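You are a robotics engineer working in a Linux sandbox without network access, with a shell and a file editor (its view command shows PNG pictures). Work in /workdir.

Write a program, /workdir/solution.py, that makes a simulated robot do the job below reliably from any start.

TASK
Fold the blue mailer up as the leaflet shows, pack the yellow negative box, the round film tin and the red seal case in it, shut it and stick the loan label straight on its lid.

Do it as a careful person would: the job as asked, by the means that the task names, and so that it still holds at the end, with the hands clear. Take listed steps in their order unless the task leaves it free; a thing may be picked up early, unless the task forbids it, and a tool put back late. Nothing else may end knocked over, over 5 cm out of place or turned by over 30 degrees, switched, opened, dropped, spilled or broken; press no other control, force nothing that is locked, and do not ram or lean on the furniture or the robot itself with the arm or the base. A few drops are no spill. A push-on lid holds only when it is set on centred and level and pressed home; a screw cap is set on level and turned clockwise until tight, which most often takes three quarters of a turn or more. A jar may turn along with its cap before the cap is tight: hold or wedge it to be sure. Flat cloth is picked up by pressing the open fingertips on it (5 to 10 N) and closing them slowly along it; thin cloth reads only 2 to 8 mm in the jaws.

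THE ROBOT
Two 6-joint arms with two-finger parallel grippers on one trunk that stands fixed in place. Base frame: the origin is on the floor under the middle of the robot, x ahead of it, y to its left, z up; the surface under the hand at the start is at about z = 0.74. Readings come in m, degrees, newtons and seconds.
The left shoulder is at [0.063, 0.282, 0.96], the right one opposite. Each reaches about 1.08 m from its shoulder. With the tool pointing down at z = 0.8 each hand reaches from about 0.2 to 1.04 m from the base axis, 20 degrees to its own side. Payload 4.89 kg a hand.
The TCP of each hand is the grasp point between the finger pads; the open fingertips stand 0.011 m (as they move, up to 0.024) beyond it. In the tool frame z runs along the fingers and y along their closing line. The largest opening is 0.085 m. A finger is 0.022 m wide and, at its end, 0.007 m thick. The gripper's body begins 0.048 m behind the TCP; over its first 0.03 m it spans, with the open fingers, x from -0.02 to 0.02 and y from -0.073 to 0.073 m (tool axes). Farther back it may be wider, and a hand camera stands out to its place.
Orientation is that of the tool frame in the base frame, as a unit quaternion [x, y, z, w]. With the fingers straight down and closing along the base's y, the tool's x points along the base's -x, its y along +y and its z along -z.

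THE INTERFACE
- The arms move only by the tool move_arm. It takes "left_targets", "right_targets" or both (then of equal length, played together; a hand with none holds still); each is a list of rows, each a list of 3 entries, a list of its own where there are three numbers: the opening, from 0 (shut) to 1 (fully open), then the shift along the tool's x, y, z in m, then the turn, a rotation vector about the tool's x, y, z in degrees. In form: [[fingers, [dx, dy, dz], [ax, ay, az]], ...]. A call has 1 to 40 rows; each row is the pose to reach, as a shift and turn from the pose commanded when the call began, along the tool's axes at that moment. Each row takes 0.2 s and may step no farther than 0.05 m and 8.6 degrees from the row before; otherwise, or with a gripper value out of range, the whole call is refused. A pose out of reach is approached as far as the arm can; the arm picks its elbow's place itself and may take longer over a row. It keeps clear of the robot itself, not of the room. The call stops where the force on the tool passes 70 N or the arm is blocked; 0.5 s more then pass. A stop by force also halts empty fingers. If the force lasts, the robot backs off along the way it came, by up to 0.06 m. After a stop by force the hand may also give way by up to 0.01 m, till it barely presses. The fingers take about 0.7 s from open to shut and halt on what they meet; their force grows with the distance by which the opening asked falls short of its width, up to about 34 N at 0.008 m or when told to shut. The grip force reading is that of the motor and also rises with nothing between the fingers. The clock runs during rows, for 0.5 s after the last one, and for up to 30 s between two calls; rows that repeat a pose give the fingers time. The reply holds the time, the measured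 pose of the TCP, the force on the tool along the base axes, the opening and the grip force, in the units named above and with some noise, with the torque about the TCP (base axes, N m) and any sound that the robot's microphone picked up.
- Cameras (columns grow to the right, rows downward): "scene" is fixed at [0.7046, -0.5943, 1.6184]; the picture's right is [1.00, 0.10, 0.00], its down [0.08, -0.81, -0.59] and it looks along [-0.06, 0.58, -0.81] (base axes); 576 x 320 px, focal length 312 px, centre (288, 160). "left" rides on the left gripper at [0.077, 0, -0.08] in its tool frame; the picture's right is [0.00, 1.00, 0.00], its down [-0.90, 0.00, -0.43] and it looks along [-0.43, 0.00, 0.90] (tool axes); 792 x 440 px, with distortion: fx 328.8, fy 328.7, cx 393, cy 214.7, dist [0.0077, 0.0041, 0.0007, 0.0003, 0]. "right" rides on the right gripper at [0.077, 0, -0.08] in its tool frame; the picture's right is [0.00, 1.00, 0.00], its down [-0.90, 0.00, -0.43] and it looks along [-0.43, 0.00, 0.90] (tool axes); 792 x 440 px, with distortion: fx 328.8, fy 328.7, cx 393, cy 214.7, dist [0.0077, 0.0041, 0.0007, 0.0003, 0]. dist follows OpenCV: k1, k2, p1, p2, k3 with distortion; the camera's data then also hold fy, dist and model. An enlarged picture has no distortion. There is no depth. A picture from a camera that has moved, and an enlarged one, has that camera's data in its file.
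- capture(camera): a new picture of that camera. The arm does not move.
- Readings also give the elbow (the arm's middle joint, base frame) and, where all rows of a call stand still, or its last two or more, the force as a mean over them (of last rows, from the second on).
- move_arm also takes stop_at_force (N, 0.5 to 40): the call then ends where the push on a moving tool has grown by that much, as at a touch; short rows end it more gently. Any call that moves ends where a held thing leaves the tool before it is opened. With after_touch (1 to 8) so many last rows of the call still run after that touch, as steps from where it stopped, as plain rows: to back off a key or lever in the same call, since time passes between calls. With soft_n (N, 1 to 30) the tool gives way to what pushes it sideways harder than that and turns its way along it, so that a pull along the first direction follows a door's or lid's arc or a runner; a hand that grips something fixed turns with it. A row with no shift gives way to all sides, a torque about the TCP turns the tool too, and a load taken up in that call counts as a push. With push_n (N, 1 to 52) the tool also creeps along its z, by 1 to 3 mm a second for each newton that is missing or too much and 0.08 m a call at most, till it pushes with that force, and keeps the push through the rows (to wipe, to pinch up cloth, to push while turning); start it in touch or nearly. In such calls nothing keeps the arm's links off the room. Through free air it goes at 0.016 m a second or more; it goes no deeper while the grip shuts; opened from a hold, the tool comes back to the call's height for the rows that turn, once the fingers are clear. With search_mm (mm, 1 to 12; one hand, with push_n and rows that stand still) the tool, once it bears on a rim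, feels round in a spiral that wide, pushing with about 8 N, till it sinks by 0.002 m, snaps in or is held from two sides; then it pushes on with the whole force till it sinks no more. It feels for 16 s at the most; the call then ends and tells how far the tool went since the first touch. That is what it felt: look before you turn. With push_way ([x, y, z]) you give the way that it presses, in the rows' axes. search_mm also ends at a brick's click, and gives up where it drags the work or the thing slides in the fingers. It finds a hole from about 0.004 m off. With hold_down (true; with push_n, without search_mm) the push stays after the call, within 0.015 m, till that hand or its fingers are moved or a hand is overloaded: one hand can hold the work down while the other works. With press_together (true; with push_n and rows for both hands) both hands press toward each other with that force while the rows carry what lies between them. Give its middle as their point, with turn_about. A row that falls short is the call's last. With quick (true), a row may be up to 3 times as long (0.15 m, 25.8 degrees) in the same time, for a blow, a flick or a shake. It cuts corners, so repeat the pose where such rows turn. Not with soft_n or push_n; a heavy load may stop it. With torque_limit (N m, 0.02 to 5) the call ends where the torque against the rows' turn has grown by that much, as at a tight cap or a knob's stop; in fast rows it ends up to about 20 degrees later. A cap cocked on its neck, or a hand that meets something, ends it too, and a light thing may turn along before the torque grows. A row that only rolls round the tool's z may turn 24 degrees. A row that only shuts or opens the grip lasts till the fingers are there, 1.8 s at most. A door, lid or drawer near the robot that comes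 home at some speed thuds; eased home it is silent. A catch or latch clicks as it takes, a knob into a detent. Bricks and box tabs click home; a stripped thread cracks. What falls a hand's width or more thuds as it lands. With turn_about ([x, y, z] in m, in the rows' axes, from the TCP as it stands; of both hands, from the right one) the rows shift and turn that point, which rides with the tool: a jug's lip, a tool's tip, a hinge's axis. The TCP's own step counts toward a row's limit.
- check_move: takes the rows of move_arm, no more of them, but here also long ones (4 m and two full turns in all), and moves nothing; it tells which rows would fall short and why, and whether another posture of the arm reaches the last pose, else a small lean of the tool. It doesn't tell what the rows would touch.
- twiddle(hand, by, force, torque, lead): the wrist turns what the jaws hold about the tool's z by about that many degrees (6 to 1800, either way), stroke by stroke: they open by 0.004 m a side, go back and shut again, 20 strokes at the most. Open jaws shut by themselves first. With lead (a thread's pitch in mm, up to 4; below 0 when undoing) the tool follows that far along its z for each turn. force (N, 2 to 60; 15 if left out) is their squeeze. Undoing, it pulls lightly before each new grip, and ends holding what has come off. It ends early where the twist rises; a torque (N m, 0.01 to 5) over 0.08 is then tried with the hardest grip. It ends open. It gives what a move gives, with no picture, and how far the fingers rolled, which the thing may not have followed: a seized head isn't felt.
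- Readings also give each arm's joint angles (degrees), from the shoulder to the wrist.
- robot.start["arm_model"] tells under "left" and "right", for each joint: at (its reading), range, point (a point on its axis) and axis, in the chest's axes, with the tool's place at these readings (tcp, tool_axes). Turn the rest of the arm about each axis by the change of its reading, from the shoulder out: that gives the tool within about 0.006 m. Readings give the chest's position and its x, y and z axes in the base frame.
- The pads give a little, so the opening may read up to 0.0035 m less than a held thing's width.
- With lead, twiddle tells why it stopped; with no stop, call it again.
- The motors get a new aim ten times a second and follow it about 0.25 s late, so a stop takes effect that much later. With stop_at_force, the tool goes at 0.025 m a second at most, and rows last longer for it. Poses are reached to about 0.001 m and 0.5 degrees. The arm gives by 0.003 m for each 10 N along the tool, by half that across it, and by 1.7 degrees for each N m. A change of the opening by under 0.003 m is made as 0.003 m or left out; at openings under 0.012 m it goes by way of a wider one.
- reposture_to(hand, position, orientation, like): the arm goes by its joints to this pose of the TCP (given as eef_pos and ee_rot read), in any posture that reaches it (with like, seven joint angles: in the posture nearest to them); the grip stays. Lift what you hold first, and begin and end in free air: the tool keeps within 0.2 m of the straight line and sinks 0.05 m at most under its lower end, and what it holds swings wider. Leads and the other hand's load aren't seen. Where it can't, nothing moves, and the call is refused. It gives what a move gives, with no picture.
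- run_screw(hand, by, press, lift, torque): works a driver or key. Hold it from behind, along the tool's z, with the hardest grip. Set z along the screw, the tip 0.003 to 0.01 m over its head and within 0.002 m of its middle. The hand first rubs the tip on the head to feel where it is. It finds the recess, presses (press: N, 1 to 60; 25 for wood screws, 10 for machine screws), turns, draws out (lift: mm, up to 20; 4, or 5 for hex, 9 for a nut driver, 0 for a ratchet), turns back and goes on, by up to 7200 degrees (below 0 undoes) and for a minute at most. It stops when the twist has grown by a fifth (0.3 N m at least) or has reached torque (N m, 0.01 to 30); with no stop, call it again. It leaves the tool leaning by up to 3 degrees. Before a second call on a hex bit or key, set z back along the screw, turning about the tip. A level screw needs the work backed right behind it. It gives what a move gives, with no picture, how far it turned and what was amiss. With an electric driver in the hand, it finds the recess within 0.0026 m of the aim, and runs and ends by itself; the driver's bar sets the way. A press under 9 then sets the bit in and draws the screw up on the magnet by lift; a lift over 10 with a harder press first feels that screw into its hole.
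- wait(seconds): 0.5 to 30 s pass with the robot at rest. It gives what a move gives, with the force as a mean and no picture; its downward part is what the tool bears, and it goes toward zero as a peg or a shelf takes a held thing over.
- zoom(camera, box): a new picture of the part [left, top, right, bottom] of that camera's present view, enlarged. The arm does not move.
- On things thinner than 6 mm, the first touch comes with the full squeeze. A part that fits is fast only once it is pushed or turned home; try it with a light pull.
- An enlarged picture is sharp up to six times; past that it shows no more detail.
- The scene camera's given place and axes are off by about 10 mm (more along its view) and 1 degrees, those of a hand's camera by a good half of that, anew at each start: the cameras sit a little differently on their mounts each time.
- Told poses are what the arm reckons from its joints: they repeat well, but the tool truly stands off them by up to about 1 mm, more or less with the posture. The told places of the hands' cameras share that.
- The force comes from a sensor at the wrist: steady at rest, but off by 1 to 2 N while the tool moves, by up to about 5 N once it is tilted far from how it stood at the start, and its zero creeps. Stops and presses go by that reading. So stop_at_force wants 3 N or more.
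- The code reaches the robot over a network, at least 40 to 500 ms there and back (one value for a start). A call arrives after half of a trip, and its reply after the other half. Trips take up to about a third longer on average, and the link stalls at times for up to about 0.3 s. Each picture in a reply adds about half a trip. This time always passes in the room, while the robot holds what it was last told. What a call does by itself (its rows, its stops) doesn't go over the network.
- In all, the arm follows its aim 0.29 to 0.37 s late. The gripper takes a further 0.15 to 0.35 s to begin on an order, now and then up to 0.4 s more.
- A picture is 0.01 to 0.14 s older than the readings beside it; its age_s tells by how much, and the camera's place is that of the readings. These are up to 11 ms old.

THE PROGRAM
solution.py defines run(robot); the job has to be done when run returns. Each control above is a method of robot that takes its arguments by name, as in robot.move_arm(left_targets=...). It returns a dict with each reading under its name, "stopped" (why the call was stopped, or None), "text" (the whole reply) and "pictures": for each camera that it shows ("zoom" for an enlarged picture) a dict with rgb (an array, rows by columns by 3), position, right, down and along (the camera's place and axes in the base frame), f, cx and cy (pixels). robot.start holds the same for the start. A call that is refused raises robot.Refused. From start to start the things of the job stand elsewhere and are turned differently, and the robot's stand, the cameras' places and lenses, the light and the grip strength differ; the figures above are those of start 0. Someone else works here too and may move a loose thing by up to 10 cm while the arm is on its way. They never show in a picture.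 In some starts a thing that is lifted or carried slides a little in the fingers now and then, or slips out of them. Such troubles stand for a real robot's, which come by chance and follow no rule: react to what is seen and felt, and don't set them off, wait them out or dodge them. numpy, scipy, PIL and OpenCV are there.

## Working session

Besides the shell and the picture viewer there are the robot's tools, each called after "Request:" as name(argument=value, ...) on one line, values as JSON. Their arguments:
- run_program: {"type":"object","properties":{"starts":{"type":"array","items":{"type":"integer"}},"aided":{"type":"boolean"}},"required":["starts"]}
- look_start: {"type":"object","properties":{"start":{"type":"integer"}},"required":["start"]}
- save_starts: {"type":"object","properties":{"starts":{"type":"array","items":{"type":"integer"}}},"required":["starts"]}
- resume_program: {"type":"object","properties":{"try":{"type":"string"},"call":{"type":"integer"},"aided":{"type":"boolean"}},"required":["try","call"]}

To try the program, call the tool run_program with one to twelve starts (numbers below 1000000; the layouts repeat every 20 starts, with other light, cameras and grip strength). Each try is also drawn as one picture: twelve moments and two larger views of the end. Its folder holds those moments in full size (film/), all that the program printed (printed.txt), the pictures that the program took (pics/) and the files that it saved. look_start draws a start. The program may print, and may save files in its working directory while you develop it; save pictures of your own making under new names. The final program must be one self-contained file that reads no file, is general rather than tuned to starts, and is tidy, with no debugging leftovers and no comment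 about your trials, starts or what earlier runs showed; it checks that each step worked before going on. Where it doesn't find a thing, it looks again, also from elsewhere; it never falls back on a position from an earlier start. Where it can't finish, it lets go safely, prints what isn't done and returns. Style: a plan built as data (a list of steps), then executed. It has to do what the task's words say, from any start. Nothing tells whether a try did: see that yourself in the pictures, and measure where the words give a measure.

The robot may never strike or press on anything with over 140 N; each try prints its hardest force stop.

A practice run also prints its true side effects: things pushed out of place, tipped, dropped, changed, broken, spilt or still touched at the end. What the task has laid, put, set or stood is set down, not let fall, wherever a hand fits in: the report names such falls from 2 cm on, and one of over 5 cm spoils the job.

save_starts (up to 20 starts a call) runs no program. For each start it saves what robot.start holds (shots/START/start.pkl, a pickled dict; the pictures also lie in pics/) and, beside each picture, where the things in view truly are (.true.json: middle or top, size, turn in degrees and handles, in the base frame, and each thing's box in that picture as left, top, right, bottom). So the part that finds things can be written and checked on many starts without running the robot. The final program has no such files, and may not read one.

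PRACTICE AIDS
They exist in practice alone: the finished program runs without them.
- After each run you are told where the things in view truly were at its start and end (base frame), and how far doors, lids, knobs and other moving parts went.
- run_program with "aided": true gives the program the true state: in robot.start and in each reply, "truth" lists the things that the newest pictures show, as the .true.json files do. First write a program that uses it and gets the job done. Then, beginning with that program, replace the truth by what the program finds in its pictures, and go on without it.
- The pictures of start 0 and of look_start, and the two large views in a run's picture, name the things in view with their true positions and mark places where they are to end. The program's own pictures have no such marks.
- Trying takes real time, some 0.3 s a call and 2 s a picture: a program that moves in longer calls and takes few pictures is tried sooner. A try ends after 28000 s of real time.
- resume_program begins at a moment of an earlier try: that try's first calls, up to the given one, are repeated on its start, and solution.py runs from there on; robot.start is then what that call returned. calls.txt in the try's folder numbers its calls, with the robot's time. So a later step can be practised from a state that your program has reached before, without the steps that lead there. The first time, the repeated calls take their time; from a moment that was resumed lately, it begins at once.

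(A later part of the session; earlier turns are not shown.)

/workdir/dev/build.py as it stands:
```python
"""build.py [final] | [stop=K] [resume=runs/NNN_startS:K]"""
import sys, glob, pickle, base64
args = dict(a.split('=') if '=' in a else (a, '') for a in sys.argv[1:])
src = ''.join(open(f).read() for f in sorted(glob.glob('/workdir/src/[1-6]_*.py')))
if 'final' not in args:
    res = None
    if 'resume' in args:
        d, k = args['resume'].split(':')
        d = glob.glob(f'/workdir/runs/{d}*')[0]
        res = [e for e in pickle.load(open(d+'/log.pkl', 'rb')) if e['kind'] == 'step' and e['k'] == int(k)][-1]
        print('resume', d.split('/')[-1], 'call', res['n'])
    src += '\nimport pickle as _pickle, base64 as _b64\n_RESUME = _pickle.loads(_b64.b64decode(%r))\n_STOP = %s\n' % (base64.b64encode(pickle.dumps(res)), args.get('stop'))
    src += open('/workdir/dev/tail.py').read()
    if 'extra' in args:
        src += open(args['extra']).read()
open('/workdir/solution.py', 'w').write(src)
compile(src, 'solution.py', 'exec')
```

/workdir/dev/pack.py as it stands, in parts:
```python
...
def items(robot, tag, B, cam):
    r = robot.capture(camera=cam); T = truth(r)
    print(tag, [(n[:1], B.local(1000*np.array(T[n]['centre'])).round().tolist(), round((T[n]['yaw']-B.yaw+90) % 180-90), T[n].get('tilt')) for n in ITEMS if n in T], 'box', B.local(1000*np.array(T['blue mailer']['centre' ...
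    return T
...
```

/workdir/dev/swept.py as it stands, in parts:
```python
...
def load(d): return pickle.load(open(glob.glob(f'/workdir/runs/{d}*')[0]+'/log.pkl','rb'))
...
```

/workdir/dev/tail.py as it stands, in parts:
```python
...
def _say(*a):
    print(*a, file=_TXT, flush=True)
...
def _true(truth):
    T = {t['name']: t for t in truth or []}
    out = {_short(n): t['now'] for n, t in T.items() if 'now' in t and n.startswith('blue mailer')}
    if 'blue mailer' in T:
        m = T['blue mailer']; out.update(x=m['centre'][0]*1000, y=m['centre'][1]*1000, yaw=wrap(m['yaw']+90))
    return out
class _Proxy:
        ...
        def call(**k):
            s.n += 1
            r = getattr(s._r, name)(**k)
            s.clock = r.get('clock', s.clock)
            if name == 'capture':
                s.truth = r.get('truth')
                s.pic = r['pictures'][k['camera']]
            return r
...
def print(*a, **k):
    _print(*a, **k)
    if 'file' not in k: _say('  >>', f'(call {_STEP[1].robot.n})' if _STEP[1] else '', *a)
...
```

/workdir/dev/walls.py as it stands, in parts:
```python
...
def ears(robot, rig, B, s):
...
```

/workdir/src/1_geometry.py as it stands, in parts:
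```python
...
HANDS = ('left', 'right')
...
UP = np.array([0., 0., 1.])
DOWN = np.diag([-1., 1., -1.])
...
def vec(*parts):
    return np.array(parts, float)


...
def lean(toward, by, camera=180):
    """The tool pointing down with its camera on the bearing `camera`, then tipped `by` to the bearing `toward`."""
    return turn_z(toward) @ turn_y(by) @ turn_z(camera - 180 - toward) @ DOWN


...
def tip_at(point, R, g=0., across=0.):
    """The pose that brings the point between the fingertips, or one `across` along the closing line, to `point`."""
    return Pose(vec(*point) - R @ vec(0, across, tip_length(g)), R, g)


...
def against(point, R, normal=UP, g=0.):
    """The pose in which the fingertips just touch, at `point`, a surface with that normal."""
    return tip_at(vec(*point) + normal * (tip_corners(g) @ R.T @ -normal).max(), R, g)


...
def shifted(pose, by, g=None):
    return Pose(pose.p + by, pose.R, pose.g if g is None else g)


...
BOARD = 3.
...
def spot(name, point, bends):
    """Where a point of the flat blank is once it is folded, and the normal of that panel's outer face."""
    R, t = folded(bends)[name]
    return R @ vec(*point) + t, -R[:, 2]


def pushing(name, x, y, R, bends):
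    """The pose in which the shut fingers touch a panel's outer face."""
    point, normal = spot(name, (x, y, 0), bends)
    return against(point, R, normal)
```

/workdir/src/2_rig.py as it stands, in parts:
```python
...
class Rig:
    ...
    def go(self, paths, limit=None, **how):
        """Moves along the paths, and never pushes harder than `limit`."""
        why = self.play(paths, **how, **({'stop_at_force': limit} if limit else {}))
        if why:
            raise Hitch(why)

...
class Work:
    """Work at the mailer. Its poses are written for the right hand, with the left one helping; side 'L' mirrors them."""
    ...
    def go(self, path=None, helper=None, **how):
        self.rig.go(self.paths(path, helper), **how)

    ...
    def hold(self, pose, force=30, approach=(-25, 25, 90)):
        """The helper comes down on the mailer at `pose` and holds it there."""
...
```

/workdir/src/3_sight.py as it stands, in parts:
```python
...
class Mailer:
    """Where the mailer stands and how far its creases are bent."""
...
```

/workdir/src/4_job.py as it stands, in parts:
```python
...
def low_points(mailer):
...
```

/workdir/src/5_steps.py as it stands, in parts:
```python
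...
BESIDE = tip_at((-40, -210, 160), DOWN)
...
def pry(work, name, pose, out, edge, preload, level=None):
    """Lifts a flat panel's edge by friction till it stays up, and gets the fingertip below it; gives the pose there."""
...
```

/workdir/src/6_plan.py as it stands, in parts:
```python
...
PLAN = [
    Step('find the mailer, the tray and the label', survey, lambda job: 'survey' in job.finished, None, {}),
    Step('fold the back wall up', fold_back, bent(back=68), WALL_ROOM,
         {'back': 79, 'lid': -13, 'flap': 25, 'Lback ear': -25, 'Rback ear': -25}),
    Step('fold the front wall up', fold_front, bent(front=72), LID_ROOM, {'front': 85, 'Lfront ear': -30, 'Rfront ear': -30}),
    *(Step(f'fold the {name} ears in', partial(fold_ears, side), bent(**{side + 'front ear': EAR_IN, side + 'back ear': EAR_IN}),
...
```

```bash
cd /workdir; for r in 015 016 018; do echo == $r; grep -n -i "front\|back" runs/${r}_start6/printed.txt | cut -c1-170 | tail -32; done
```

```text
== 015
44:rest [603. -52. 741.] -1.0 0 back 79 front 6 Lbackear -26 lid -14 Rbackear -26
46:(12, 18, 24) [-5.1 -0.7 -2. ] [603. -52. 741.] -1.0 0 back 79 front 18 Lbackear -26 lid -14 Rbackear -26
47:(30, 37, 45) [-11.7  -0.5   3. ] [603. -52. 741.] -1.0 0 back 79 front 39 Lbackear -26 lid -14 Rbackear -26
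48:(55, 65) [-6.7  0.4  2.7] [603. -52. 741.] -1.0 0 back 79 front 63 Lbackear -26 lid -14 Rbackear -26
49:80 [-3.3  1.2 -0.9]  [603. -52. 741.] -1.0 0 back 79 front 75 Lbackear -26 lid -14 Rbackear -26
50:100 [-3.5  2.  -0.6]  [603. -52. 741.] -1.0 0 back 79 front 95 Lbackear -26 lid -14 Rbackear -26
51:120 [-2.1  1.3  0.9]  [603. -52. 741.] -1.0 0 back 79 front 115 Lbackear -26 lid -14 Rbackear -26
52:135 [-2.9  0.8  1.6]  [603. -52. 741.] -1.0 0 back 79 front 131 Lbackear -26 lid -14 Rbackear -26
53:148 [-6.5  0.2  6. ]  [603. -52. 741.] -1.0 0 back 79 front 142 Lbackear -26 lid -14 Rbackear -26 Rfrontear -16
54:158 [-9.4  0.1 11.2]  [603. -52. 741.] -1.0 0 back 79 front 150 Lbackear -26 Lfrontear -36 lid -14 Rbackear -26 Rfrontear -36
55:168 [-7.7  0.2 11.1]  [603. -52. 741.] -1.0 0 back 79 front 158 Lbackear -26 Lfrontear -67 lid -14 Rbackear -26 Rfrontear -65
57:front done [601. -52. 741.] -1.0 0 back 78 front 85 Lbackear -26 lid -14 Rbackear -26 Rfrontear -31 tuckflap 25
58:ears [601. -52. 741.] -1.0 0 back 78 front 85 Lbackear -26 lid -14 Rbackear -26 Rfrontear -31 tuckflap 25
60:(-15, 15, 45) [-1.8 -0.6 -0.2]  [601. -52. 741.] -1.0 0 back 78 front 91 Lbackear -26 Lfrontear -32 Rfrontear 40
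61:(70, 90) [-0.6 -1.3  0.4]  [601. -52. 741.] -1.0 0 back 78 front 92 Lbackear -26 Lfrontear -32 Rbackear -26 Rfrontear 92
62:(110, 130) [-0.3 -1.4  0.5]  [602. -52. 741.] -1.0 0 back 78 front 88 Lbackear -26 Lfrontear -32 Rbackear -26 Rfrontear 127
63:(145,) [-0.1 -0.9  0.7]  [602. -52. 741.] -1.0 0 back 78 front 85 Lbackear -26 Lfrontear -32 Rbackear -26 Rfrontear 140
64:(160,) [ 0.2 -1.4  0.4]  [602. -52. 741.] -1.0 0 back 78 front 82 Lbackear -26 Lfrontear -32 Rbackear -26 Rfrontear 155
65:(175,) [ 0.5 -0.6 -0.1]  [602. -52. 741.] -1.0 0 back 78 front 80 Lbackear -26 Lfrontear -32 Rbackear -26 Rfrontear 171
66:front ear [602. -52. 741.] -1.0 0 back 78 front 80 Lbackear -26 Lfrontear -32 Rfrontear 88
67:[-2.2  1.4  0.4]  [601. -50. 741.] -2.0 0 back 80 front 80 Lbackear -24 Lfrontear -31 Rbackear -9
68:[-0.9  0.5  0.5]  [601. -50. 741.] -2.0 0 back 80 front 80 Lbackear -24 Lfrontear -31 Rbackear 19
69:[-0.3 -0.6 -0.3]  [601. -50. 741.] -2.0 0 back 81 front 80 Lfrontear -31 Rbackear 45 Rfrontear 88
70:[ 1.5 -1.   0.9]  [601. -50. 741.] -2.0 0 back 82 front 80 Lfrontear -31 Rbackear 70 Rfrontear 88
71:[ 1.3 -1.4  0.2]  [601. -50. 741.] -2.0 0 back 82 front 80 Lfrontear -31 Rbackear 88 Rfrontear 88
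72:[ 1.1 -1.1  0.1]  [601. -50. 741.] -2.0 0 back 81 front 80 Lbackear -24 Lfrontear -31 Rbackear 106 Rfrontear 88
73:[ 0.8 -1.5  0.6]  [601. -50. 741.] -2.0 0 back 79 front 80 Lbackear -24 Lfrontear -31 Rbackear 126 Rfrontear 88
74:[ 1.3 -1.1  0.1]  [601. -50. 741.] -2.0 0 back 78 front 80 Lbackear -24 Lfrontear -31 Rbackear 141 Rfrontear 88
75:[ 1.2 -1.2  0.5]  [601. -50. 741.] -2.0 0 back 78 front 80 Lbackear -24 Lfrontear -31 Rbackear 155 Rfrontear 88
76:[ 0.9 -0.9  0. ]  [601. -50. 741.] -2.0 0 back 78 front 80 Lbackear -24 Lfrontear -31 lid -14 Rbackear 170 Rfrontear 88
77:back ear [601. -50. 741.] -2.0 0 back 78 front 80 Lbackear -24 Lfrontear -31 Rbackear 87 Rfrontear 88
78:back ear [601. -50. 741.] -2.0 0 back 78 front 80 Lbackear -24 Lfrontear -31 Rbackear 87 Rfrontear 88
== 016
9:front ear [602. -50. 741.] -2.0 0 back 78 front 79 Lbackear -24 Lfrontear 89 Rbackear 87 Rfrontear 88
11:[ 1.  -0.2 -2.2]  [603. -51. 741.] -2.0 0 back 80 front 79 Lbackear -3 Lfrontear 89 Rbackear 87 Rfrontear 88
12:[ 1.6 -0.3 -3.3]  [603. -51. 741.] -2.0 0 back 81 front 79 Lbackear 25 Lfrontear 89 Rbackear 87 Rfrontear 88
13:[ 1.  -0.1 -3.1]  [603. -51. 741.] -2.0 0 back 82 front 79 Lbackear 51 Lfrontear 89 Rbackear 87 Rfrontear 88
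14:[ 1.1  0.6 -2.8]  [603. -51. 741.] -2.0 0 back 82 front 79 Lbackear 76 Lfrontear 89 Rbackear 87 Rfrontear 88
15:[ 0.7  0.2 -2.6]  [603. -51. 741.] -2.0 0 back 83 front 79 Lbackear 92 Lfrontear 89 Rbackear 87 Rfrontear 88
16:[ 0.5  0.1 -2.1]  [603. -51. 741.] -2.0 0 back 82 front 79 Lbackear 109 Lfrontear 89 Rbackear 87 Rfrontear 88
17:[ 0.2  0.7 -2.1]  [603. -51. 741.] -2.0 0 back 81 front 79 Lbackear 127 Lfrontear 89 Rbackear 87 Rfrontear 88
18:[ 0.1  0.3 -1.9]  [603. -51. 741.] -2.0 0 back 77 front 79 Lbackear 140 Lfrontear 89 lid -14 Rbackear 87 Rfrontear 88
19:[-0.2  0.4 -2.2]  [603. -51. 741.] -2.0 0 back 74 front 79 Lbackear 152 Lfrontear 89 lid -14 Rbackear 87 Rfrontear 88
20:[-0.2  0.3 -2.4]  [603. -51. 741.] -2.0 0 back 69 front 79 Lbackear 162 Lfrontear 89 lid -14 Rbackear 87 Rfrontear 88
21:back ear [603. -51. 741.] -2.0 0 back 69 front 79 Lbackear 84 Lfrontear 89 Rbackear 87 Rfrontear 88
22:back ear [603. -51. 741.] -2.0 0 back 69 front 79 Lbackear 84 Lfrontear 89 Rbackear 87 Rfrontear 88
26:pried [603. -51. 741.] -2.0 0 back 69 front 79 Lbackear 84 Lfrontear 88 Rbackear 87 Rfrontear 88
27:rest [603. -51. 741.] -2.0 0 back 69 front 79 Lfrontear 88 Rbackear 87 Rfrontear 88
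29:(12, 18, 24) [ 0.2  0.  -0.5] [603. -51. 741.] -2.0 0 back 69 front 79 Rbackear 87 Rfrontear 88
30:(30, 37, 45) [ 0.   0.  -0.1] [603. -51. 741.] -2.0 0 back 69 front 79 Lfrontear 88 Rbackear 87 Rfrontear 88
31:(55, 65) [-0.   0.4  0. ] [603. -51. 741.] -2.0 0 back 69 front 79 Lbackear 84 Lfrontear 88 Rbackear 87 Rfrontear 88
32:(75, 85) [-0.   0.5  0.1] [603. -51. 741.] -2.0 0 back 69 front 79 Lbackear 84 Lfrontear 88 Rbackear 87 Rfrontear 88
33:20 [ 0.2  0.5 -0.3] [603. -51. 741.] -2.0 0 back 69 front 79 Lbackear 84 Lfrontear 88 Rbackear 87 Rfrontear 88
34:40 [-0.3  0.2  0. ] [603. -51. 741.] -2.0 0 back 69 front 79 Lbackear 84 Lfrontear 88 Rbackear 87 Rfrontear 88
35:60 [-0.2  0.1  0.7] [603. -51. 741.] -2.0 0 back 69 front 79 Lbackear 84 Lfrontear 88 Rbackear 87 Rfrontear 88
36:80 [0.3 0.  0.5] [603. -51. 741.] -2.0 0 back 69 front 79 Lbackear 84 Lfrontear 88 Rbackear 87 Rfrontear 88
37:100 [ 0.3 -0.2  0.4] [603. -51. 741.] -2.0 0 back 69 front 79 Lbackear 84 Lfrontear 88 Rbackear 87 Rfrontear 88
38:120 [-0.2 -0.3  0.3] [603. -51. 741.] -2.0 0 back 69 front 79 Lbackear 84 Lfrontear 88 Rbackear 87 Rfrontear 88
39:0.55 46.800000000000004 0.1 [-0.1 -0.   0.5] None [603. -51. 741.] -2.0 0 back 69 front 79 Lbackear 84 Lfrontear 88 Rbackear 87 Rfrontear 88
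40:0.45 38.0 0.1 [-0.1 -0.   0.1] None [603. -51. 741.] -2.0 0 back 69 front 79 Lbackear 84 Lfrontear 88 Rbackear 87 Rfrontear 88
41:0.35 30.0 0.0 [ 0.2 -0.2  0. ] None [603. -51. 741.] -2.0 0 back 69 front 79 Lbackear 84 Lfrontear 89 Rbackear 87 Rfrontear 88
42:0.25 20.8 0.1 [-0.4 -0.1  0.2] None [603. -51. 741.] -2.0 0 back 69 front 79 Lbackear 84 Lfrontear 89 Rbackear 87 Rfrontear 88
43:0.16 14.0 0.1 [ 0.1 -0.3  0.2] None [603. -51. 741.] -2.0 0 back 69 front 79 Lbackear 84 Lfrontear 89 Rbackear 87 Rfrontear 88
44:0 2.8 17.9 [-1.3 -0.2  0.5] None [603. -51. 741.] -2.0 0 back 69 front 79 Lbackear 84 Lfrontear 90 Rbackear 87 Rfrontear 88
68:done [603. -51. 741.] -2.0 0 back 69 front 79 Lbackear 84 Lfrontear 89 Rbackear 87 Rfrontear 88
== 018
1:ears [603. -51. 741.] -2.0 0 back 69 front 79 Lbear 84 Lfear 89 Rbear 87 Rfear 88
2:85 [-0.8  0.2 -0.1]  front 84
3:90 [-1.1 -0.4 -0.2]  front 90
4:95 [-4.3  0.2  0.3] [604. -51. 741.] -3.0 0 front 92
6:front up  front 86 lid -14
8:60 [0.1 0.3 0.7]  back 72 flap 26
9:72 [0.2 0.3 1.2]  back 82
10:82 [-0.   0.8  1.4]  back 92
14:back up  back 85 lid 3
25:90 55 [-0.6  0.4  1.5]  back 84 Lbear 90 Lfear 90 Linner 46 Louter 90 Ltop 9
33:0.16 14.0 1.5 [ 0.5 -4.  -0.7] [] [604. -52. 741.] -2.0 0 back 84 Linner 124 Ltop 48
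```

```bash
cd /workdir; cat > dev/hist.py <<'E'
import sys, glob, pickle
L=pickle.load(open(glob.glob(f'/workdir/runs/{sys.argv[1]}*')[0]+'/log.pkl','rb'))
keys=sys.argv[2].split(',')
for e in L:
    if e['kind']=='track':
        got={**dict(zip(('x','y','yaw'),e['got'][0])),**e['got'][1]}
        print(e['ns'],' '.join(f"{k}={got[k]:.1f}/{e['true'].get(k,float('nan')):.1f}" for k in keys))
E
python3 dev/hist.py 043 front,back,lid,flap; python3 dev/hist.py 044 "front,back,lid,flap,Lback ear,Lfront ear"; grep -n "back" runs/01[0-4]_start6/printed.txt | grep -v "front" | tail -22 | cut -c1-200
```

```text
[16, 17] front=0.9/nan back=-0.4/nan lid=0.4/nan flap=0.1/nan
[27, 28] front=0.7/nan back=-0.4/-0.0 lid=0.6/nan flap=-0.1/nan
[38, 39] front=0.4/nan back=-0.3/nan lid=0.3/nan flap=0.1/nan
[66, 67] front=0.2/nan back=77.6/nan lid=-12.7/-12.8 flap=25.7/25.2
[88, 89] front=79.3/nan back=77.0/nan lid=-13.1/-13.0 flap=25.7/25.3
[104, 105] front=79.3/nan back=76.6/nan lid=-15.3/-15.6 flap=25.3/25.3
[116, 117] front=79.3/nan back=75.9/nan lid=-15.4/-15.6 flap=25.3/25.3
[128, 129] front=79.2/nan back=76.0/nan lid=-14.7/-14.7 flap=25.5/25.3
[139, 140] front=79.3/nan back=75.2/nan lid=-14.3/-14.7 flap=25.2/25.3
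[152, 153] front=79.2/nan back=74.6/nan lid=-14.5/-14.9 flap=25.3/25.3
[92, 93] front=79.4/nan back=77.0/nan lid=-12.9/-13.0 flap=25.6/25.3 Lback ear=-23.8/-23.6 Lfront ear=-27.9/-28.1
[103, 104] front=79.4/nan back=75.9/nan lid=-12.8/-13.3 flap=24.8/25.3 Lback ear=-22.0/-21.9 Lfront ear=-27.5/-27.9
[120, 121] front=79.3/nan back=75.8/nan lid=-12.8/-13.3 flap=25.2/25.3 Lback ear=-21.9/-21.8 Lfront ear=-27.8/-28.1
[137, 138] front=71.6/nan back=61.3/nan lid=-12.2/-13.3 flap=23.9/25.3 Lback ear=83.1/82.7 Lfront ear=89.2/88.1
[152, 153] front=79.7/nan back=78.1/nan lid=2.4/2.4 flap=34.4/34.7 Lback ear=83.3/82.6 Lfront ear=89.3/88.1
[167, 168] front=79.7/nan back=77.9/nan lid=2.0/2.3 flap=31.1/30.6 Lback ear=82.3/82.6 Lfront ear=88.9/88.1
[182, 183] front=79.3/nan back=77.9/nan lid=0.8/0.9 flap=27.2/27.3 Lback ear=83.4/82.5 Lfront ear=89.1/87.9
[193, 194] front=79.3/nan back=74.7/nan lid=0.7/0.9 flap=27.7/27.3 Lback ear=83.3/82.5 Lfront ear=89.1/87.9
[208, 209] front=79.2/nan back=77.8/nan lid=1.0/1.0 flap=25.3/25.6 Lback ear=83.2/82.5 Lfront ear=88.9/87.8
runs/014_start6/printed.txt:17:20 [-2.6  0.4 -3.1] [600. -50. 742.] -1.0 0 back 14 lid 9 tuckflap 66
runs/014_start6/printed.txt:18:35 [-1.9  1.3 -4.4] [600. -50. 742.] -1.0 0 back 27 lid 11 tuckflap 51
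runs/014_start6/printed.txt:19:50 [-0.6  1.8 -3.3] [600. -51. 742.] -1.0 0 back 42 lid 10 tuckflap 37
runs/014_start6/printed.txt:20:65 [ 0.2  1.7 -3.8] [600. -51. 742.] -1.0 0 back 58 lid 9 tuckflap 26
runs/014_start6/printed.txt:21:80 [ 2.4  4.3 -2.7] [600. -51. 742.] -1.0 0 back 74 lid 8 tuckflap 19
runs/014_start6/printed.txt:22:95 [ 3.8  6.1 -3. ] [601. -51. 742.] -1.0 0 back 90 lid 7 tuckflap 13
runs/014_start6/printed.txt:23:105 [ 4.6  8.6 -3.1] [601. -51. 742.] -1.0 0 back 100 lid 6 tuckflap 8
runs/014_start6/printed.txt:24:115 [ 6.2  8.6 -2.7] [601. -52. 742.] -1.0 0 back 111 lid 6 tuckflap 4
runs/014_start6/printed.txt:25:rest [601. -51. 741.] -1.0 0 back 50 tuckflap 34
runs/014_start6/printed.txt:26:60 [-0.3 -0.2 -0.2]  [601. -51. 741.] -1.0 0 back 59 lid 1 tuckflap 34
runs/014_start6/printed.txt:27:75 [-0.6  0.   0. ]  [601. -51. 741.] -1.0 0 back 74 lid 2 tuckflap 34
runs/014_start6/printed.txt:28:90 [-1.   0.1 -0.3]  [601. -51. 741.] -1.0 0 back 88 lid 3 tuckflap 34
runs/014_start6/printed.txt:29:97 [-1.4  0.4  0.2]  [601. -51. 741.] -1.0 0 back 95 lid 4 tuckflap 34
runs/014_start6/printed.txt:30:102 [-0.8  0.3  0.1]  [601. -51. 741.] -1.0 0 back 101 lid 4 tuckflap 34
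runs/014_start6/printed.txt:31:105 [0.2 0.4 1.5]  [601. -51. 741.] -1.0 0 back 104 lid 1 tuckflap 34
runs/014_start6/printed.txt:32:115 [0.8 1.5 0.6]  [601. -51. 741.] -1.0 0 back 114 lid 1
runs/014_start6/printed.txt:33:130 [2.1 0.2 1. ]  [601. -51. 741.] -1.0 0 back 128 lid -2 tuckflap 31
runs/014_start6/printed.txt:34:140 [7.7 0.6 2.9]  [601. -51. 741.] -1.0 0 back 136 lid -9 Rbackear -3 tuckflap 19
runs/014_start6/printed.txt:35:148 [10.4 -0.8 10.2]  [601. -51. 741.] -1.0 0 back 140 lid -15 Rbackear -10 tuckflap 23
runs/014_start6/printed.txt:36:154 [12.6  0.7 13.6]  [601. -51. 741.] -1.0 0 back 145 lid -23 Rbackear -22 tuckflap 23
runs/014_start6/printed.txt:37:160 [10.5  0.3 16.7]  [601. -51. 741.] -1.0 0 back 148 lid -29 Rbackear -30 tuckflap 23
runs/014_start6/printed.txt:38:back done [601. -51. 741.] -1.0 0 back 79 Lbackear -12 lid -9 Rbackear -12
```

```bash
cd /workdir
cat > dev/probe.py <<'E'

_SEEN = {}
def probe(rig, tag='', cam='scene'):
    T = _true(rig.robot.capture(camera=cam).get('truth'))
    ch = {k: v for k, v in T.items() if abs(v-_SEEN.get(k, 1e3)) > 1.1}; _SEEN.update(ch)
    F = ' '.join('%s%s' % (h[0], np.round(rig.reply[h+'_wrist_force']).astype(int).tolist()) for h in HANDS).replace(', ', ',')
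    _say(f'   probe {rig.robot.n} {tag}', F, ' '.join('%s=%.0f' % kv for kv in ch.items()))
    return T
E
cat > /tmp/x1.py <<'E'
exec(open('/workdir/dev/probe.py').read()) if False else None
E
cat dev/probe.py > /tmp/x1.py; cat >> /tmp/x1.py <<'E'
def exp(job, attempt):
    work = Work(job); rig = job.rig
    y, out = -32, vec(-1, 0, 0)
    def edge(angle, preload=0):
        return spot('front', (-124.3 + preload, y, 0), {'front': angle})[0] - vec(-124.3, y, 0)
    def pressing(angle, y=-75, by=25):
        return pushing('front', -113, y, lean(215, by, 200), {'front': angle})
    work.hold(against((27, -10, BOARD), lean(108, 30, 165)))
    work.go([BESIDE, tip_at((-100, -110, 110), DOWN)])
    pose = pry(work, 'front', against((-124.3, y, 0), DOWN, out), out, edge, 11, against((-52, -80, BOARD), DOWN))
    work.go([shifted(pose, edge(angle) - 4 * out - 10 * UP) for angle in (12, 18, 24, 30, 37, 45, 55, 65)], step=6)
    work.go([pressing(80, -45, 10), pressing(100, -60, 20)], step=8)
    for top, dwell in ((120, 0), (140, 0), (150, 0), (160, 0), (167, 0), (167, 0), (167, 6), (174, 0), (180, 0), (186, 0)):
        work.go([pressing(a) for a in (100, 120, 135, 148, 158) if a < top] + [pressing(top)], step=8, settle=1)
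        probe(rig, f'at {top}')
        if dwell: rig.robot.wait(seconds=dwell)
        work.go([pressing(angle) for angle in (150, 130, 110, 90, 70, 55) if angle < top], step=12)
        probe(rig, 'rest')
    rig.robot.wait(seconds=20); probe(rig, 'after 20 s')
    raise KeyboardInterrupt
PLAN[2] = PLAN[2]._replace(do=exp)
E
python3 dev/build.py resume=043:2 extra=/tmp/x1.py
```

```text
resume 043_start6 call 67
```

Request:
resume_program(try="043_start6", call=67, aided=true)

```text
start 6: the program ran to its end; ended at 299 s after 63 calls; force stops 0; side effects: loan box is still touched; picture: runs/045_start6/film.png
truly, at the start (base frame, m): blue mailer middle [0.654, -0.052, 0.741], turned -94.0 degrees; yellow negative box middle [0.72, 0.295, 0.753], turned -90.0 degrees; blue mailer inside top [0.658, -0.052, 0.743], turned -94.0 degrees; round film tin middle [0.639, 0.295, 0.753], turned -90.0 degrees; red seal case middle [0.558, 0.295, 0.753], turned -90.0 degrees; loan label middle [0.679, -0.428, 0.815], turned -93.0 degrees; blue mailer right outer wall middle [0.645, -0.191, 0.741], turned to 0.0 degrees (shut 90.0, open 0.0); blue mailer right wall top middle [0.642, -0.226, 0.741], turned to 0.0 degrees (shut 90.0, open 0.0); blue mailer right back ear middle [0.737, -0.19, 0.741], turned to 0.0 degrees (shut 90.0, open 0.0); blue mailer right inner wall middle [0.64, -0.26, 0.741], turned to 0.0 degrees (shut 90.0, open 0.0); blue mailer right front ear middle [0.554, -0.178, 0.741], turned to -0.0 degrees (shut 90.0, open 0.0); pine loan tray middle [0.64, 0.295, 0.745], turned -90.0 degrees; blue mailer back wall middle [0.747, -0.058, 0.741], turned to 0.0 degrees (shut 90.0, open 0.0); blue mailer front wall middle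 [0.561, -0.046, 0.741], turned to 0.0 degrees (shut 90.0, open 0.0); blue mailer right lid wing middle [0.831, -0.184, 0.741], turned to 0.0 degrees (shut 90.0, open 0.0); blue mailer lid middle [0.838, -0.064, 0.741], turned to 0.0 degrees (shut 90.0, open 0.0)
truly, at the end (base frame, m): blue mailer middle [0.583, -0.111, 0.741], turned -90.0 degrees; yellow negative box middle [0.72, 0.295, 0.753], turned -90.0 degrees; blue mailer inside top [0.587, -0.111, 0.743], turned -90.0 degrees; round film tin middle [0.639, 0.295, 0.753], turned -90.0 degrees; red seal case middle [0.558, 0.295, 0.753], turned -90.0 degrees; loan label middle [0.679, -0.428, 0.815], turned -93.0 degrees; blue mailer back wall middle [0.652, -0.111, 0.772], turned to 77.6 degrees (shut 90.0, open 0.0); blue mailer right front ear middle [0.509, -0.239, 0.773], turned to -34.9 degrees (shut 90.0, open 0.0); blue mailer front wall middle [0.525, -0.111, 0.773], turned to 94.7 degrees (shut 90.0, open 0.0); blue mailer lid middle [0.684, -0.111, 0.857], turned to -13.0 degrees (shut 90.0, open 0.0); blue mailer left back ear middle [0.662, 0.019, 0.769], turned to -23.9 degrees (shut 90.0, open 0.0); blue mailer left outer wall middle [0.583, 0.029, 0.741], turned to 0.0 degrees (shut 90.0, open 0.0); blue mailer right outer wall middle [0.584, -0.251, 0.742], turned to 0.0 degrees (shut 90.0, open 0.0); blue mailer right back ear middle [0.663, -0.241, 0.769], turned to -23.9 degrees (shut 90.0, open 0.0); blue mailer left front ear middle [0.506, 0.015, 0.773], turned to -39.3 degrees (shut 90.0, open 0.0); blue mailer right wall top middle [0.584, -0.286, 0.742], turned to -0.0 degrees (shut 90.0, open 0.0)
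truly, parts that move: blue mailer right outer wall turns from 90 (shut) to 0 (open) degrees: 0 at the start, 0 to 0.1 on the way, 0 at the end; blue mailer right wall top turns from 90 (shut) to 0 (open) degrees: 0 at the start, 0 to 0 on the way, -0 at the end; blue mailer right back ear turns from 90 (shut) to 0 (open) degrees: 0 at the start, -50.6 to 0 on the way, -23.9 at the end; blue mailer right inner wall turns from 90 (shut) to 0 (open) degrees: 0 at the start, 0 to 0 on the way, -0 at the end; blue mailer right front ear turns from 90 (shut) to 0 (open) degrees: -0 at the start, -62.9 to -0 on the way, -34.9 at the end; blue mailer back wall turns from 90 (shut) to 0 (open) degrees: 0 at the start, 0 to 153.5 on the way, 77.6 at the end; blue mailer front wall turns from 90 (shut) to 0 (open) degrees: 0 at the start, 0 to 159.1 on the way, 94.7 at the end; blue mailer right lid wing turns from 90 (shut) to 0 (open) degrees: 0 at the start, 0 to 0 on the way, 0 at the end
```

```bash
cd /workdir; d=$(ls -d runs/* | tail -1); echo $d; cut -c1-260 $d/log.txt | sed -n '3,$p'
```

```text
runs/045_start6
[1] call 71 t=160 fold the back wall up
[2] call 71 t=160 fold the front wall up
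   probe 89 at 120 l[4,4,30] r[-4,1,0] back=78 Rfront ear=0 front=113 Router=0 lid=-13 Rtop=-0 Lback ear=-24 Louter=0 Rback ear=-24 Lfront ear=0 x=584 y=-111 yaw=0
   probe 91 rest l[4,5,31] r[1,0,0] front=57
   probe 93 at 140 l[4,4,30] r[-4,1,0] front=134
   probe 95 rest l[4,4,30] r[1,0,0] front=69
   probe 97 at 150 l[4,4,30] r[-8,1,6] front=143 Rfront ear=-17 Lfront ear=-17
   probe 99 rest l[3,2,30] r[1,0,1] Rfront ear=-4 front=76 Lfront ear=-4
   probe 101 at 160 l[4,2,30] r[-9,1,12] Rfront ear=-38 front=150 Lfront ear=-38 Rinner=-0
   probe 103 rest l[3,3,30] r[1,0,1] Rfront ear=-18 front=82 Lfront ear=-18
   probe 105 at 167 l[4,2,30] r[-7,2,12] Rfront ear=-62 front=157 Lfront ear=-64
   probe 107 rest l[3,2,30] r[0,0,0] Rfront ear=-29 front=87 Lfront ear=-30
   probe 109 at 167 l[4,2,30] r[-6,0,12] Rfront ear=-63 front=157 Lfront ear=-65
   probe 111 rest l[3,2,30] r[0,0,0] Rfront ear=-31 front=89 Lfront ear=-31
   probe 113 at 167 l[4,2,30] r[-7,0,12] Rfront ear=-63 front=157 Lfront ear=-65
   probe 116 rest l[3,2,30] r[1,1,0] Rfront ear=-35 front=94 Lfront ear=-37
   probe 118 at 174 l[4,2,29] r[-10,0,22] Rfront ear=-62 front=158 Lfront ear=-69
   probe 120 rest l[3,2,30] r[1,0,0] Rfront ear=-35 front=94 Lfront ear=-38
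    call 121  [] {'right': [-12, 1, 33]} [0.0]
   probe 122 at 180 l[5,1,29] r[-12,1,33] Rfront ear=-63 front=159 Lfront ear=-71
   probe 124 rest l[3,2,30] r[1,0,0] Rfront ear=-35 front=94 Lfront ear=-38
    call 125  [] {'right': [-16, 1, 42]} [0.0]
   probe 126 at 186 l[5,1,28] r[-16,1,42] Rfront ear=-63 front=159 Lfront ear=-72
   probe 128 rest l[3,2,31] r[1,0,0] Rfront ear=-35 front=95 Lfront ear=-39
   probe 130 after 20 s l[3,2,31] r[1,0,0] 
end call 130 t=299 cpu=3
```

```bash
cd /workdir; for r in 043 044 045; do d=$(ls -d runs/${r}*); stat -c '%y %n' $d/solution.py $d/log.txt $d/film.png $(ls $d/pics/* | head -1) $(ls $d/pics/* | tail -1) | cut -c12-19,36-; stat -c '%w' $d | cut -c12-19; done
```

```text
14:58:02 runs/043_start6/solution.py
15:30:29 runs/043_start6/log.txt
00:00:00 runs/043_start6/film.png
00:00:00 runs/043_start6/pics/000_left.json
00:00:00 runs/043_start6/pics/186_right.png
14:58:02
15:38:13 runs/044_start6/solution.py
16:36:26 runs/044_start6/log.txt
00:00:00 runs/044_start6/film.png
00:00:00 runs/044_start6/pics/113_right.json
00:00:00 runs/044_start6/pics/249_right.png
15:38:13
16:54:50 runs/045_start6/solution.py
17:23:12 runs/045_start6/log.txt
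00:00:00 runs/045_start6/film.png
00:00:00 runs/045_start6/pics/086_right.json
00:00:00 runs/045_start6/pics/154_scene.png
16:54:50
```

```bash
cd /workdir; for d in runs/*; do a=$(stat -c '%Y' $d/solution.py); b=$(stat -c '%W' $d/printed.txt); c=$(stat -c '%W' $d/calls.txt); echo "$d $(date -u -d @$a +%d.%H:%M:%S) dur $(( c-a )) sim $(tail -1 $d/calls.txt | cut -d' ' -f1,2) first $(head -1 $d/calls.txt | cut -d' ' -f1,2)"; done; nproc; uptime; ps aux --sort=-%cpu | head -5 | cut -c1-200
```

```text
runs/002_start0 28.06:29:59 dur 45 sim 8 6.5 first 1 1.7
runs/003_start0 28.06:32:16 dur 115 sim 25 22.1 first 1 2.0
runs/004_start6 28.06:37:35 dur 357 sim 64 104.6 first 1 1.8
runs/005_start6 28.06:45:06 dur 196 sim 12 17.5 first 1 2.9
runs/006_start6 28.06:49:59 dur 760 sim 54 121.7 first 1 2.9
runs/007_start6 28.07:05:25 dur 856 sim 58 133.2 first 1 2.7
runs/008_start6 28.07:21:28 dur 421 sim 46 49.1 first 1 2.9
runs/009_start19 28.07:30:54 dur 980 sim 73 174.2 first 1 3.0
runs/010_start6 28.07:49:44 dur 504 sim 67 102.2 first 1 3.1
runs/011_start6 28.08:12:19 dur 427 sim 51 77.3 first 1 3.1
runs/012_start6 28.08:22:58 dur 585 sim 59 92.2 first 1 3.1
runs/013_start6 28.08:35:46 dur 561 sim 67 90.6 first 1 3.2
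runs/014_start6 28.08:48:00 dur 645 sim 88 103.1 first 1 3.1
runs/015_start6 28.09:01:48 dur 1227 sim 175 209.3 first 1 3.1
runs/016_start6 28.09:24:25 dur 1574 sim 273 319.9 first 1 3.1
runs/017_start6 28.09:52:02 dur 625 sim 274 316.2 first 1 3.1
runs/018_start6 28.10:07:36 dur 493 sim 301 346.8 first 1 3.1
runs/019_start6 28.10:18:02 dur 599 sim 327 364.0 first 1 3.1
runs/020_start6 28.10:29:14 dur 310 sim 328 371.8 first 1 3.1
runs/021_start6 28.10:36:10 dur 635 sim 321 364.4 first 1 3.1
runs/022_start6 28.10:49:33 dur 616 sim 367 435.1 first 1 3.1
runs/023_start6 28.11:00:41 dur 389 sim 369 437.8 first 1 3.1
runs/024_start6 28.11:08:05 dur 205 sim 374 448.6 first 1 3.1
runs/025_start6 28.11:12:21 dur 151 sim 370 439.2 first 1 3.1
runs/026_start6 28.11:15:48 dur 509 sim 374 443.4 first 1 3.1
runs/027_start6 28.11:29:18 dur 1255 sim 470 556.7 first 1 3.1
runs/028_start6 28.11:51:54 dur 517 sim 431 516.6 first 1 3.1
runs/029_start6 28.12:01:30 dur 872 sim 479 574.3 first 1 3.1
runs/030_start6 28.12:18:03 dur 719 sim 524 630.5 first 1 3.1
runs/031_start6 28.12:34:01 dur 530 sim 437 539.0 first 1 3.1
runs/032_start6 28.12:44:25 dur 507 sim 439 548.9 first 1 3.1
runs/033_start6 28.12:54:44 dur 458 sim 532 644.4 first 1 3.1
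runs/034_start6 28.13:03:58 dur 251 sim 546 655.7 first 1 3.1
runs/035_start6 28.13:09:38 dur 273 sim 546 653.3 first 1 3.1
runs/036_start6 28.13:15:46 dur 480 sim 560 682.7 first 1 3.1
runs/037_start6 28.13:25:07 dur 387 sim 563 684.3 first 1 3.1
runs/038_start6 28.13:32:57 dur 404 sim 562 680.2 first 1 3.1
runs/039_start6 28.13:41:00 dur 442 sim 562 680.0 first 1 3.1
runs/040_start6 28.13:49:35 dur 494 sim 570 694.5 first 1 3.1
runs/041_start0 28.14:01:27 dur 27 sim 2 2.0 first 1 1.7
runs/041_start1 28.14:02:28 dur 29 sim 2 3.1 first 1 2.7
runs/041_start2 28.14:01:26 dur 26 sim 2 2.1 first 1 1.7
runs/041_start3 28.14:02:14 dur 27 sim 2 2.6 first 1 2.4
runs/041_start4 28.14:02:24 dur 26 sim 2 2.8 first 1 2.7
runs/041_start5 28.14:01:27 dur 28 sim 2 2.6 first 1 2.3
runs/041_start6 28.14:03:19 dur 27 sim 2 2.5 first 1 2.4
runs/041_start7 28.14:01:28 dur 25 sim 2 1.9 first 1 1.7
runs/041_start8 28.14:02:22 dur 24 sim 2 1.9 first 1 1.8
runs/041_start9 28.14:03:12 dur 23 sim 2 2.0 first 1 1.9
runs/042_start19 28.14:23:42 dur 64 sim 9 9.4 first 1 2.4
runs/043_start6 28.14:58:02 dur 1999 sim 153 381.4 first 1 1.7
runs/044_start6 28.15:38:13 dur 3534 sim 209 548.5 first 1 1.7
runs/045_start6 28.16:54:50 dur 1794 sim 130 298.8 first 1 1.7
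2
 17:36:07 up 11:21,  0 users,  load average: 0.03, 0.01, 0.00
USER       PID %CPU %MEM    VSZ   RSS TTY      STAT START   TIME COMMAND
agent     6453  5.5  0.0   5840  3200 ?        S    17:36   0:00 bash /dev/fd/3
root         1  0.3  0.3  67460 13404 ?        S<Ll 06:14   2:12 /process_api --firecracker-init --addr 0.0.0.0:2024 --max-ws-buffer-size 32768 --block-local-connections --log-vsock-port 5002 --contro
root        15  0.0  0.0      0     0 ?        I    06:14   0:03 [rcu_preempt]
```

```bash
cd /workdir
cat > dev/times.py <<'E'
import sys, glob, pickle
d=glob.glob(f'/workdir/runs/{sys.argv[1]}*')[0]
L=pickle.load(open(d+'/log.pkl','rb')); T={0:0}
for l in open(d+'/calls.txt'): a=l.split(); T[int(a[0])]=float(a[1])
last=0; out=[]
for e in L:
    if e['kind']=='step': print(' '.join(out)); out=[f"[{e['k']}]"]
    if e['kind']=='play':
        a,b=e['n']; k=e['k']
        if b in T and a-1 in T: out.append(f"{''.join(h[0] for h in e['paths'])}{'F' if 'stop_at_force' in k else 'P' if 'push_n' in k else ''}:{T[b]-T[a-1]:.1f}")
    if e['kind']=='view' and e['n'] in T: out.append(f"v:{T[e['n']]-T[e['n']-1]:.1f}")
print(' '.join(out))
E
python3 dev/times.py 043 | head -5; python3 dev/times.py 044 | tail -3 | cut -c1-700
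```

```text
[0] lr:1.7 v:0.1 v:0.2 lr:5.5 v:0.3 v:0.2 l:4.1 v:0.0 l:2.0 v:0.1 r:2.6 v:0.0 r:2.5 v:0.1 lr:2.9 v:0.0 v:0.2
[1] lr:11.1 v:0.1 lr:2.0 lF:1.7 rF:1.6 lr:1.1 lr:4.1 lr:2.1 lr:2.5 v:0.0 v:0.2 lr:10.7 v:0.1 lr:2.0 lF:1.7 rF:1.7 lr:1.0 lr:2.5 lr:2.1 lr:2.3 v:0.1 v:0.1 l:3.6 v:0.0 l:2.1 lF:2.0 lP:2.4 r:4.7 rF:1.8 r:1.1 rF:2.5 r:4.5 r:1.9 rF:2.8 r:4.3 r:2.3 r:1.9 r:8.3 r:3.1 r:2.3 r:2.5 r:2.7 rF:14.7 r:3.7 r:2.5 l:2.5 lr:3.5 v:0.0 v:0.2
[2] l:7.7 v:0.0 l:2.1 lF:1.9 lP:2.3 r:4.1 r:2.1 rF:1.6 r:2.1 r:1.3 rF:2.7 r:4.7 r:2.1 rF:3.0 r:3.7 rF:5.6 r:2.7 r:2.7 l:2.5 lr:3.5 v:0.0 v:0.2
[3] l:5.3 v:0.1 l:2.0 lF:1.8 lP:2.2 r:3.1 r:2.7 rF:8.5 r:3.3 r:5.1 rF:1.7 l:4.2 r:3.9 lr:2.6 v:0.1 v:0.1 l:6.6 v:0.1 l:2.0 lF:1.8 lP:2.3 r:3.1 r:4.8 l:4.3 r:3.9 lr:1.7 v:0.1 v:0.1 l:6.8 v:0.1 l:2.0 lF:1.7 lP:2.3 r:4.2 r:5.0 l:4.3 r:4.0 lr:1.7 v:0.0 v:0.2 lr:12.1 v:0.1 lr:2.1 lF:1.7 rF:1.7 lr:1.1 lr:2.5 lr:2.0 lr:2.3 v:0.1 v:0.1 l:3.2 v:0.1 l:2.0 lF:1.9 lP:2.3 r:3.1 r:5.1 rF:2.2 l:4.3 r:3.9 lr:1.6 v:0.1 v:0.2
[3] lr:6.5 v:0.0 lr:2.0 lF:1.7 rF:1.7 lr:1.1 lr:2.5 lr:2.2 lr:2.3 v:0.0 v:0.2 l:3.0 v:0.1 l:2.0 lF:1.7 lP:2.3 r:3.3 r:2.6 rF:8.5 r:3.3 r:3.3 rF:11.1 r:3.5 r:1.9 l:2.5 lr:3.5 v:0.0 v:0.2
[4] r:6.3 v:0.1 r:2.9 rF:1.8 rP:2.3 l:3.3 l:2.7 lF:8.4 l:4.2 l:3.3 lF:11.1 l:3.5 l:1.9 r:2.5 lr:4.4 v:0.0 v:0.2
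[5] l:5.9 v:0.1 l:2.0 lF:1.7 lP:2.3 r:6.1 rF:2.4 r:3.7 r:3.8 rF:6.5 r:3.9 l:2.5 lr:3.5 v:0.1 v:0.1 l:5.8 v:0.1 l:1.9 lF:1.7 lP:2.4 r:5.0 rF:2.5 r:3.7 r:3.9 rF:6.6 r:3.9 l:2.5 lr:3.5 v:0.1 v:0.1 l:5.4 v:0.1 l:2.0 lF:1.8 lP:2.3 r:5.2 rF:2.5 r:3.7 r:3.9 rF:6.8 l:4.3 r:2.7 lr:3.4 v:0.1 v:0.2 lr:8.0 v:0.1 lr:2.8 lF:1.9 rF:1.8 lr:1.0 lr:2.5 lr:2.1 lr:2.3 v:0.0 v:0.2 l:3.2 v:0.0 l:2.1 lF:1.6 lP:2.3 r:6.0 rF:2.6 r:3.9 r:3.8 rF:6.8 l:4.3 r:2.7 lr:3.5 v:0.1 v:0.1
```

```bash
cd /workdir; cat > /tmp/d.py <<'E'
import sys; sys.argv=['x']; exec(open('/workdir/dev/swept.py').read().split("if __name__")[0])
np.set_printoptions(precision=1,suppress=True,linewidth=200)
for r in ('043','044'):
  L=load(r)
  for e in L:
    if e['kind']=='track' and 'x' in e['expected']: print(e['before'][0],'goal',np.array(list(e['expected'].values())),'got',e['got'][0])
L=load('043'); S=[e for e in L if e['kind']=='step'][1]['state']; print(S['frames'],S['depth'],S['mounts'])
print(len(low_points(Mailer(*S['mailer']))))
for e in L:
    if e['kind']=='play' and 18<=e['n'][0]<=26: print(e['n'],[l for l in e['text'].splitlines() if 'force' in l and 'grasp' not in l])
E
python3 /tmp/d.py; ls runs/032_start6/pics runs/040_start6/pics | grep png | tr '\n' ' '; cat dev/pack.py | cut -c1-220
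```

```text
[653.2 -51.3  -3.7] goal [ 576. -110.    0.] got [ 588.2 -102.7   -0.6]
[ 588.2 -102.7   -0.6] goal [ 576. -110.    0.] got [ 578.3 -108.9    0.3]
[571.  -99.4  -2.6] goal [ 584. -100.    0.] got [581.7 -99.7  -1.3]
[ 578.7 -109.2    0.5] goal [584. -80.   0.] got [585.  -84.    0.7]
[568.3 -78.   -8.4] goal [584. -80.   0.] got [580.1 -80.1  -4.2]
{'tray': (np.float64(642.0), np.float64(292.0), np.float64(-90.0), np.float64(745.0)), 'feeder': (np.float64(678.7010940387304), np.float64(-427.7042843760396), np.float64(-2.487494482897347), np.float64(815.0))} (np.float64(517.0), np.float64(957.2449782665781)) {'left': array([4.3, 0.6, 0.8, 0.1, 0.6, 0.1]), 'right': array([ -6.5,  -0.2, -18.1,   0.6,   0.3,   0.3])}
340
(18, 18) ['left_wrist_force: [0.4, -0.2, -1.2]', 'right_wrist_force: [-1.3, 0.5, 0.7]']
(20, 20) ['left_wrist_force: [0.0, 0.4, -0.8]', 'right_wrist_force: [-1.2, 0.7, 0.8]']
(21, 21) ['left_wrist_force: [0.2, -0.3, 0.2]', 'right_wrist_force: [-1.1, 0.8, 0.7]', "stopped in row 6 (left hand): the force on the tool changed by as much as was asked; the commanded pose now lies on the row's line, as far along as the tool got"]
(22, 22) ['left_wrist_force: [-0.1, 0.0, -0.3]', 'right_wrist_force: [-1.1, 0.4, 1.6]', "stopped in row 5 (right hand): the force on the tool changed by as much as was asked; the commanded pose now lies on the row's line, as far along as the tool got"]
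(23, 23) ['left_wrist_force: [-0.7, 2.5, 7.0]', 'right_wrist_force: [-4.7, -2.1, 9.5]']
(24, 24) ['left_wrist_force: [3.2, 2.7, 5.6]', 'right_wrist_force: [0.4, 2.3, 8.3]']
(25, 25) ['left_wrist_force: [0.1, -0.3, -1.6]', 'right_wrist_force: [-1.3, 0.2, 0.4]']
(26, 26) ['left_wrist_force: [-0.1, 0.2, -1.1]', 'right_wrist_force: [-1.1, 0.5, 0.1]']
424_zoom.png 425_scene.png 428_right.png 429_left.png 431_left.png 433_left.png 436_left.png 439_left.png 440_right.png 446_left.png 449_left.png 452_left.png 454_left.png 457_left.png 461_left.png 462_right.png 467_left.png 470_left.png 474_left.png 476_left.png 479_left.png 482_left.png 483_right.png 488_left.png 492_left.png 493_right.png 585_zoom.png 588_right.png 594_right.png 597_left.png 599_left.png 601_left.png 603_left.png 606_left.png 608_left.png 610_left.png 617_left.png 619_left.png 621_left.png 623_left.png 625_left.png 627_left.png 630_left.png 632_left.png ITEMS = {'yellow negative box': (48, (3.5, -30), -64), 'round film tin': (56, (26, 30), 62), 'red seal case': (46, (-8, 2), None)}
def items(robot, tag, B, cam):
    r = robot.capture(camera=cam); T = truth(r)
    print(tag, [(n[:1], B.local(1000*np.array(T[n]['centre'])).round().tolist(), round((T[n]['yaw']-B.yaw+90) % 180-90), T[n].get('tilt')) for n in ITEMS if n in T], 'box', B.local(1000*np.array(T['blue mailer']['centre'
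    return T
def looking(P, dist, camera=180, slant=0):
    R = Rz(camera-180)@DOWN@Ry(25.5-slant); along = R@vec(-.43, 0, .903)
    return Pose(np.array(P, float)-dist*along-R@vec(77, 0, -80), R, 1.)
def park(s): return looking((20, 0, 60), 440, 180-90*s, 38)
def pack(robot, rig, B, n):
    w, (X, Y), Y2 = ITEMS[n]; h = 'left'
    rig.go(left=looking(vec(620, 330, 745), 330, 120, 10)); t = items(robot, 'tray', B, h)[n]
    F = Frame(t['centre'][0]*1000, t['centre'][1]*1000, (t['yaw']+100) % 180-100, 745); R = lean(180, 20, 180); g = (w+16)/85
    p = against((0, 0, 2.5), R, g=w/85)
    rig.go(left=F([shifted(p, 70*UP, g)])); robot.capture(camera=h)
    rig.go(left=F(p._replace(g=g)), step=15); rig.go(left=F(p._replace(g=(w-10)/85)), settle=2)
    print('grip', rig.width(h), rig.last['left_grasp_force']); robot.capture(camera=h)
    rig.by(h, 90*UP, step=15); q = against((X, Y, 5.5), R, g=w/85)._replace(g=rig.cmd[h].g)
    rig.go(left=B([shifted(q, vec(-10, 250-Y, 85)), shifted(q, 85*UP)]), step=25); items(robot, 'over', B, h); robot.capture(camera='right')
    print(rig.go(left=B(shifted(q, 6*UP)), step=10, stop_at_force=5), rig.touch(h, -12*UP), B.local(rig.measured(h)).p-q.p)
    rig.go(left=shifted(rig.cmd[h], .5*UP, (w+7)/85), settle=3); rig.by(h, 85*UP, step=15); items(robot, 'up', B, h)
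    if Y2:
        s = np.sign(Y2); P = lambda y, z: against((X, y-s*(w/2+10), z), R)
        rig.go(left=B([P(Y-6*s, 90), P(Y-6*s, 90), P(Y-6*s, 90), P(Y-6*s, 6)]), step=15)
        rig.go(left=B([P(Y2, 6), P(Y2, 6), P(Y2-5*s, 6), P(Y2-5*s, 100)]), step=8); items(robot, 'pushed', B, h)
    rig.go(left=B(tip_at((-10, 250, 130), R, 1.)))
```

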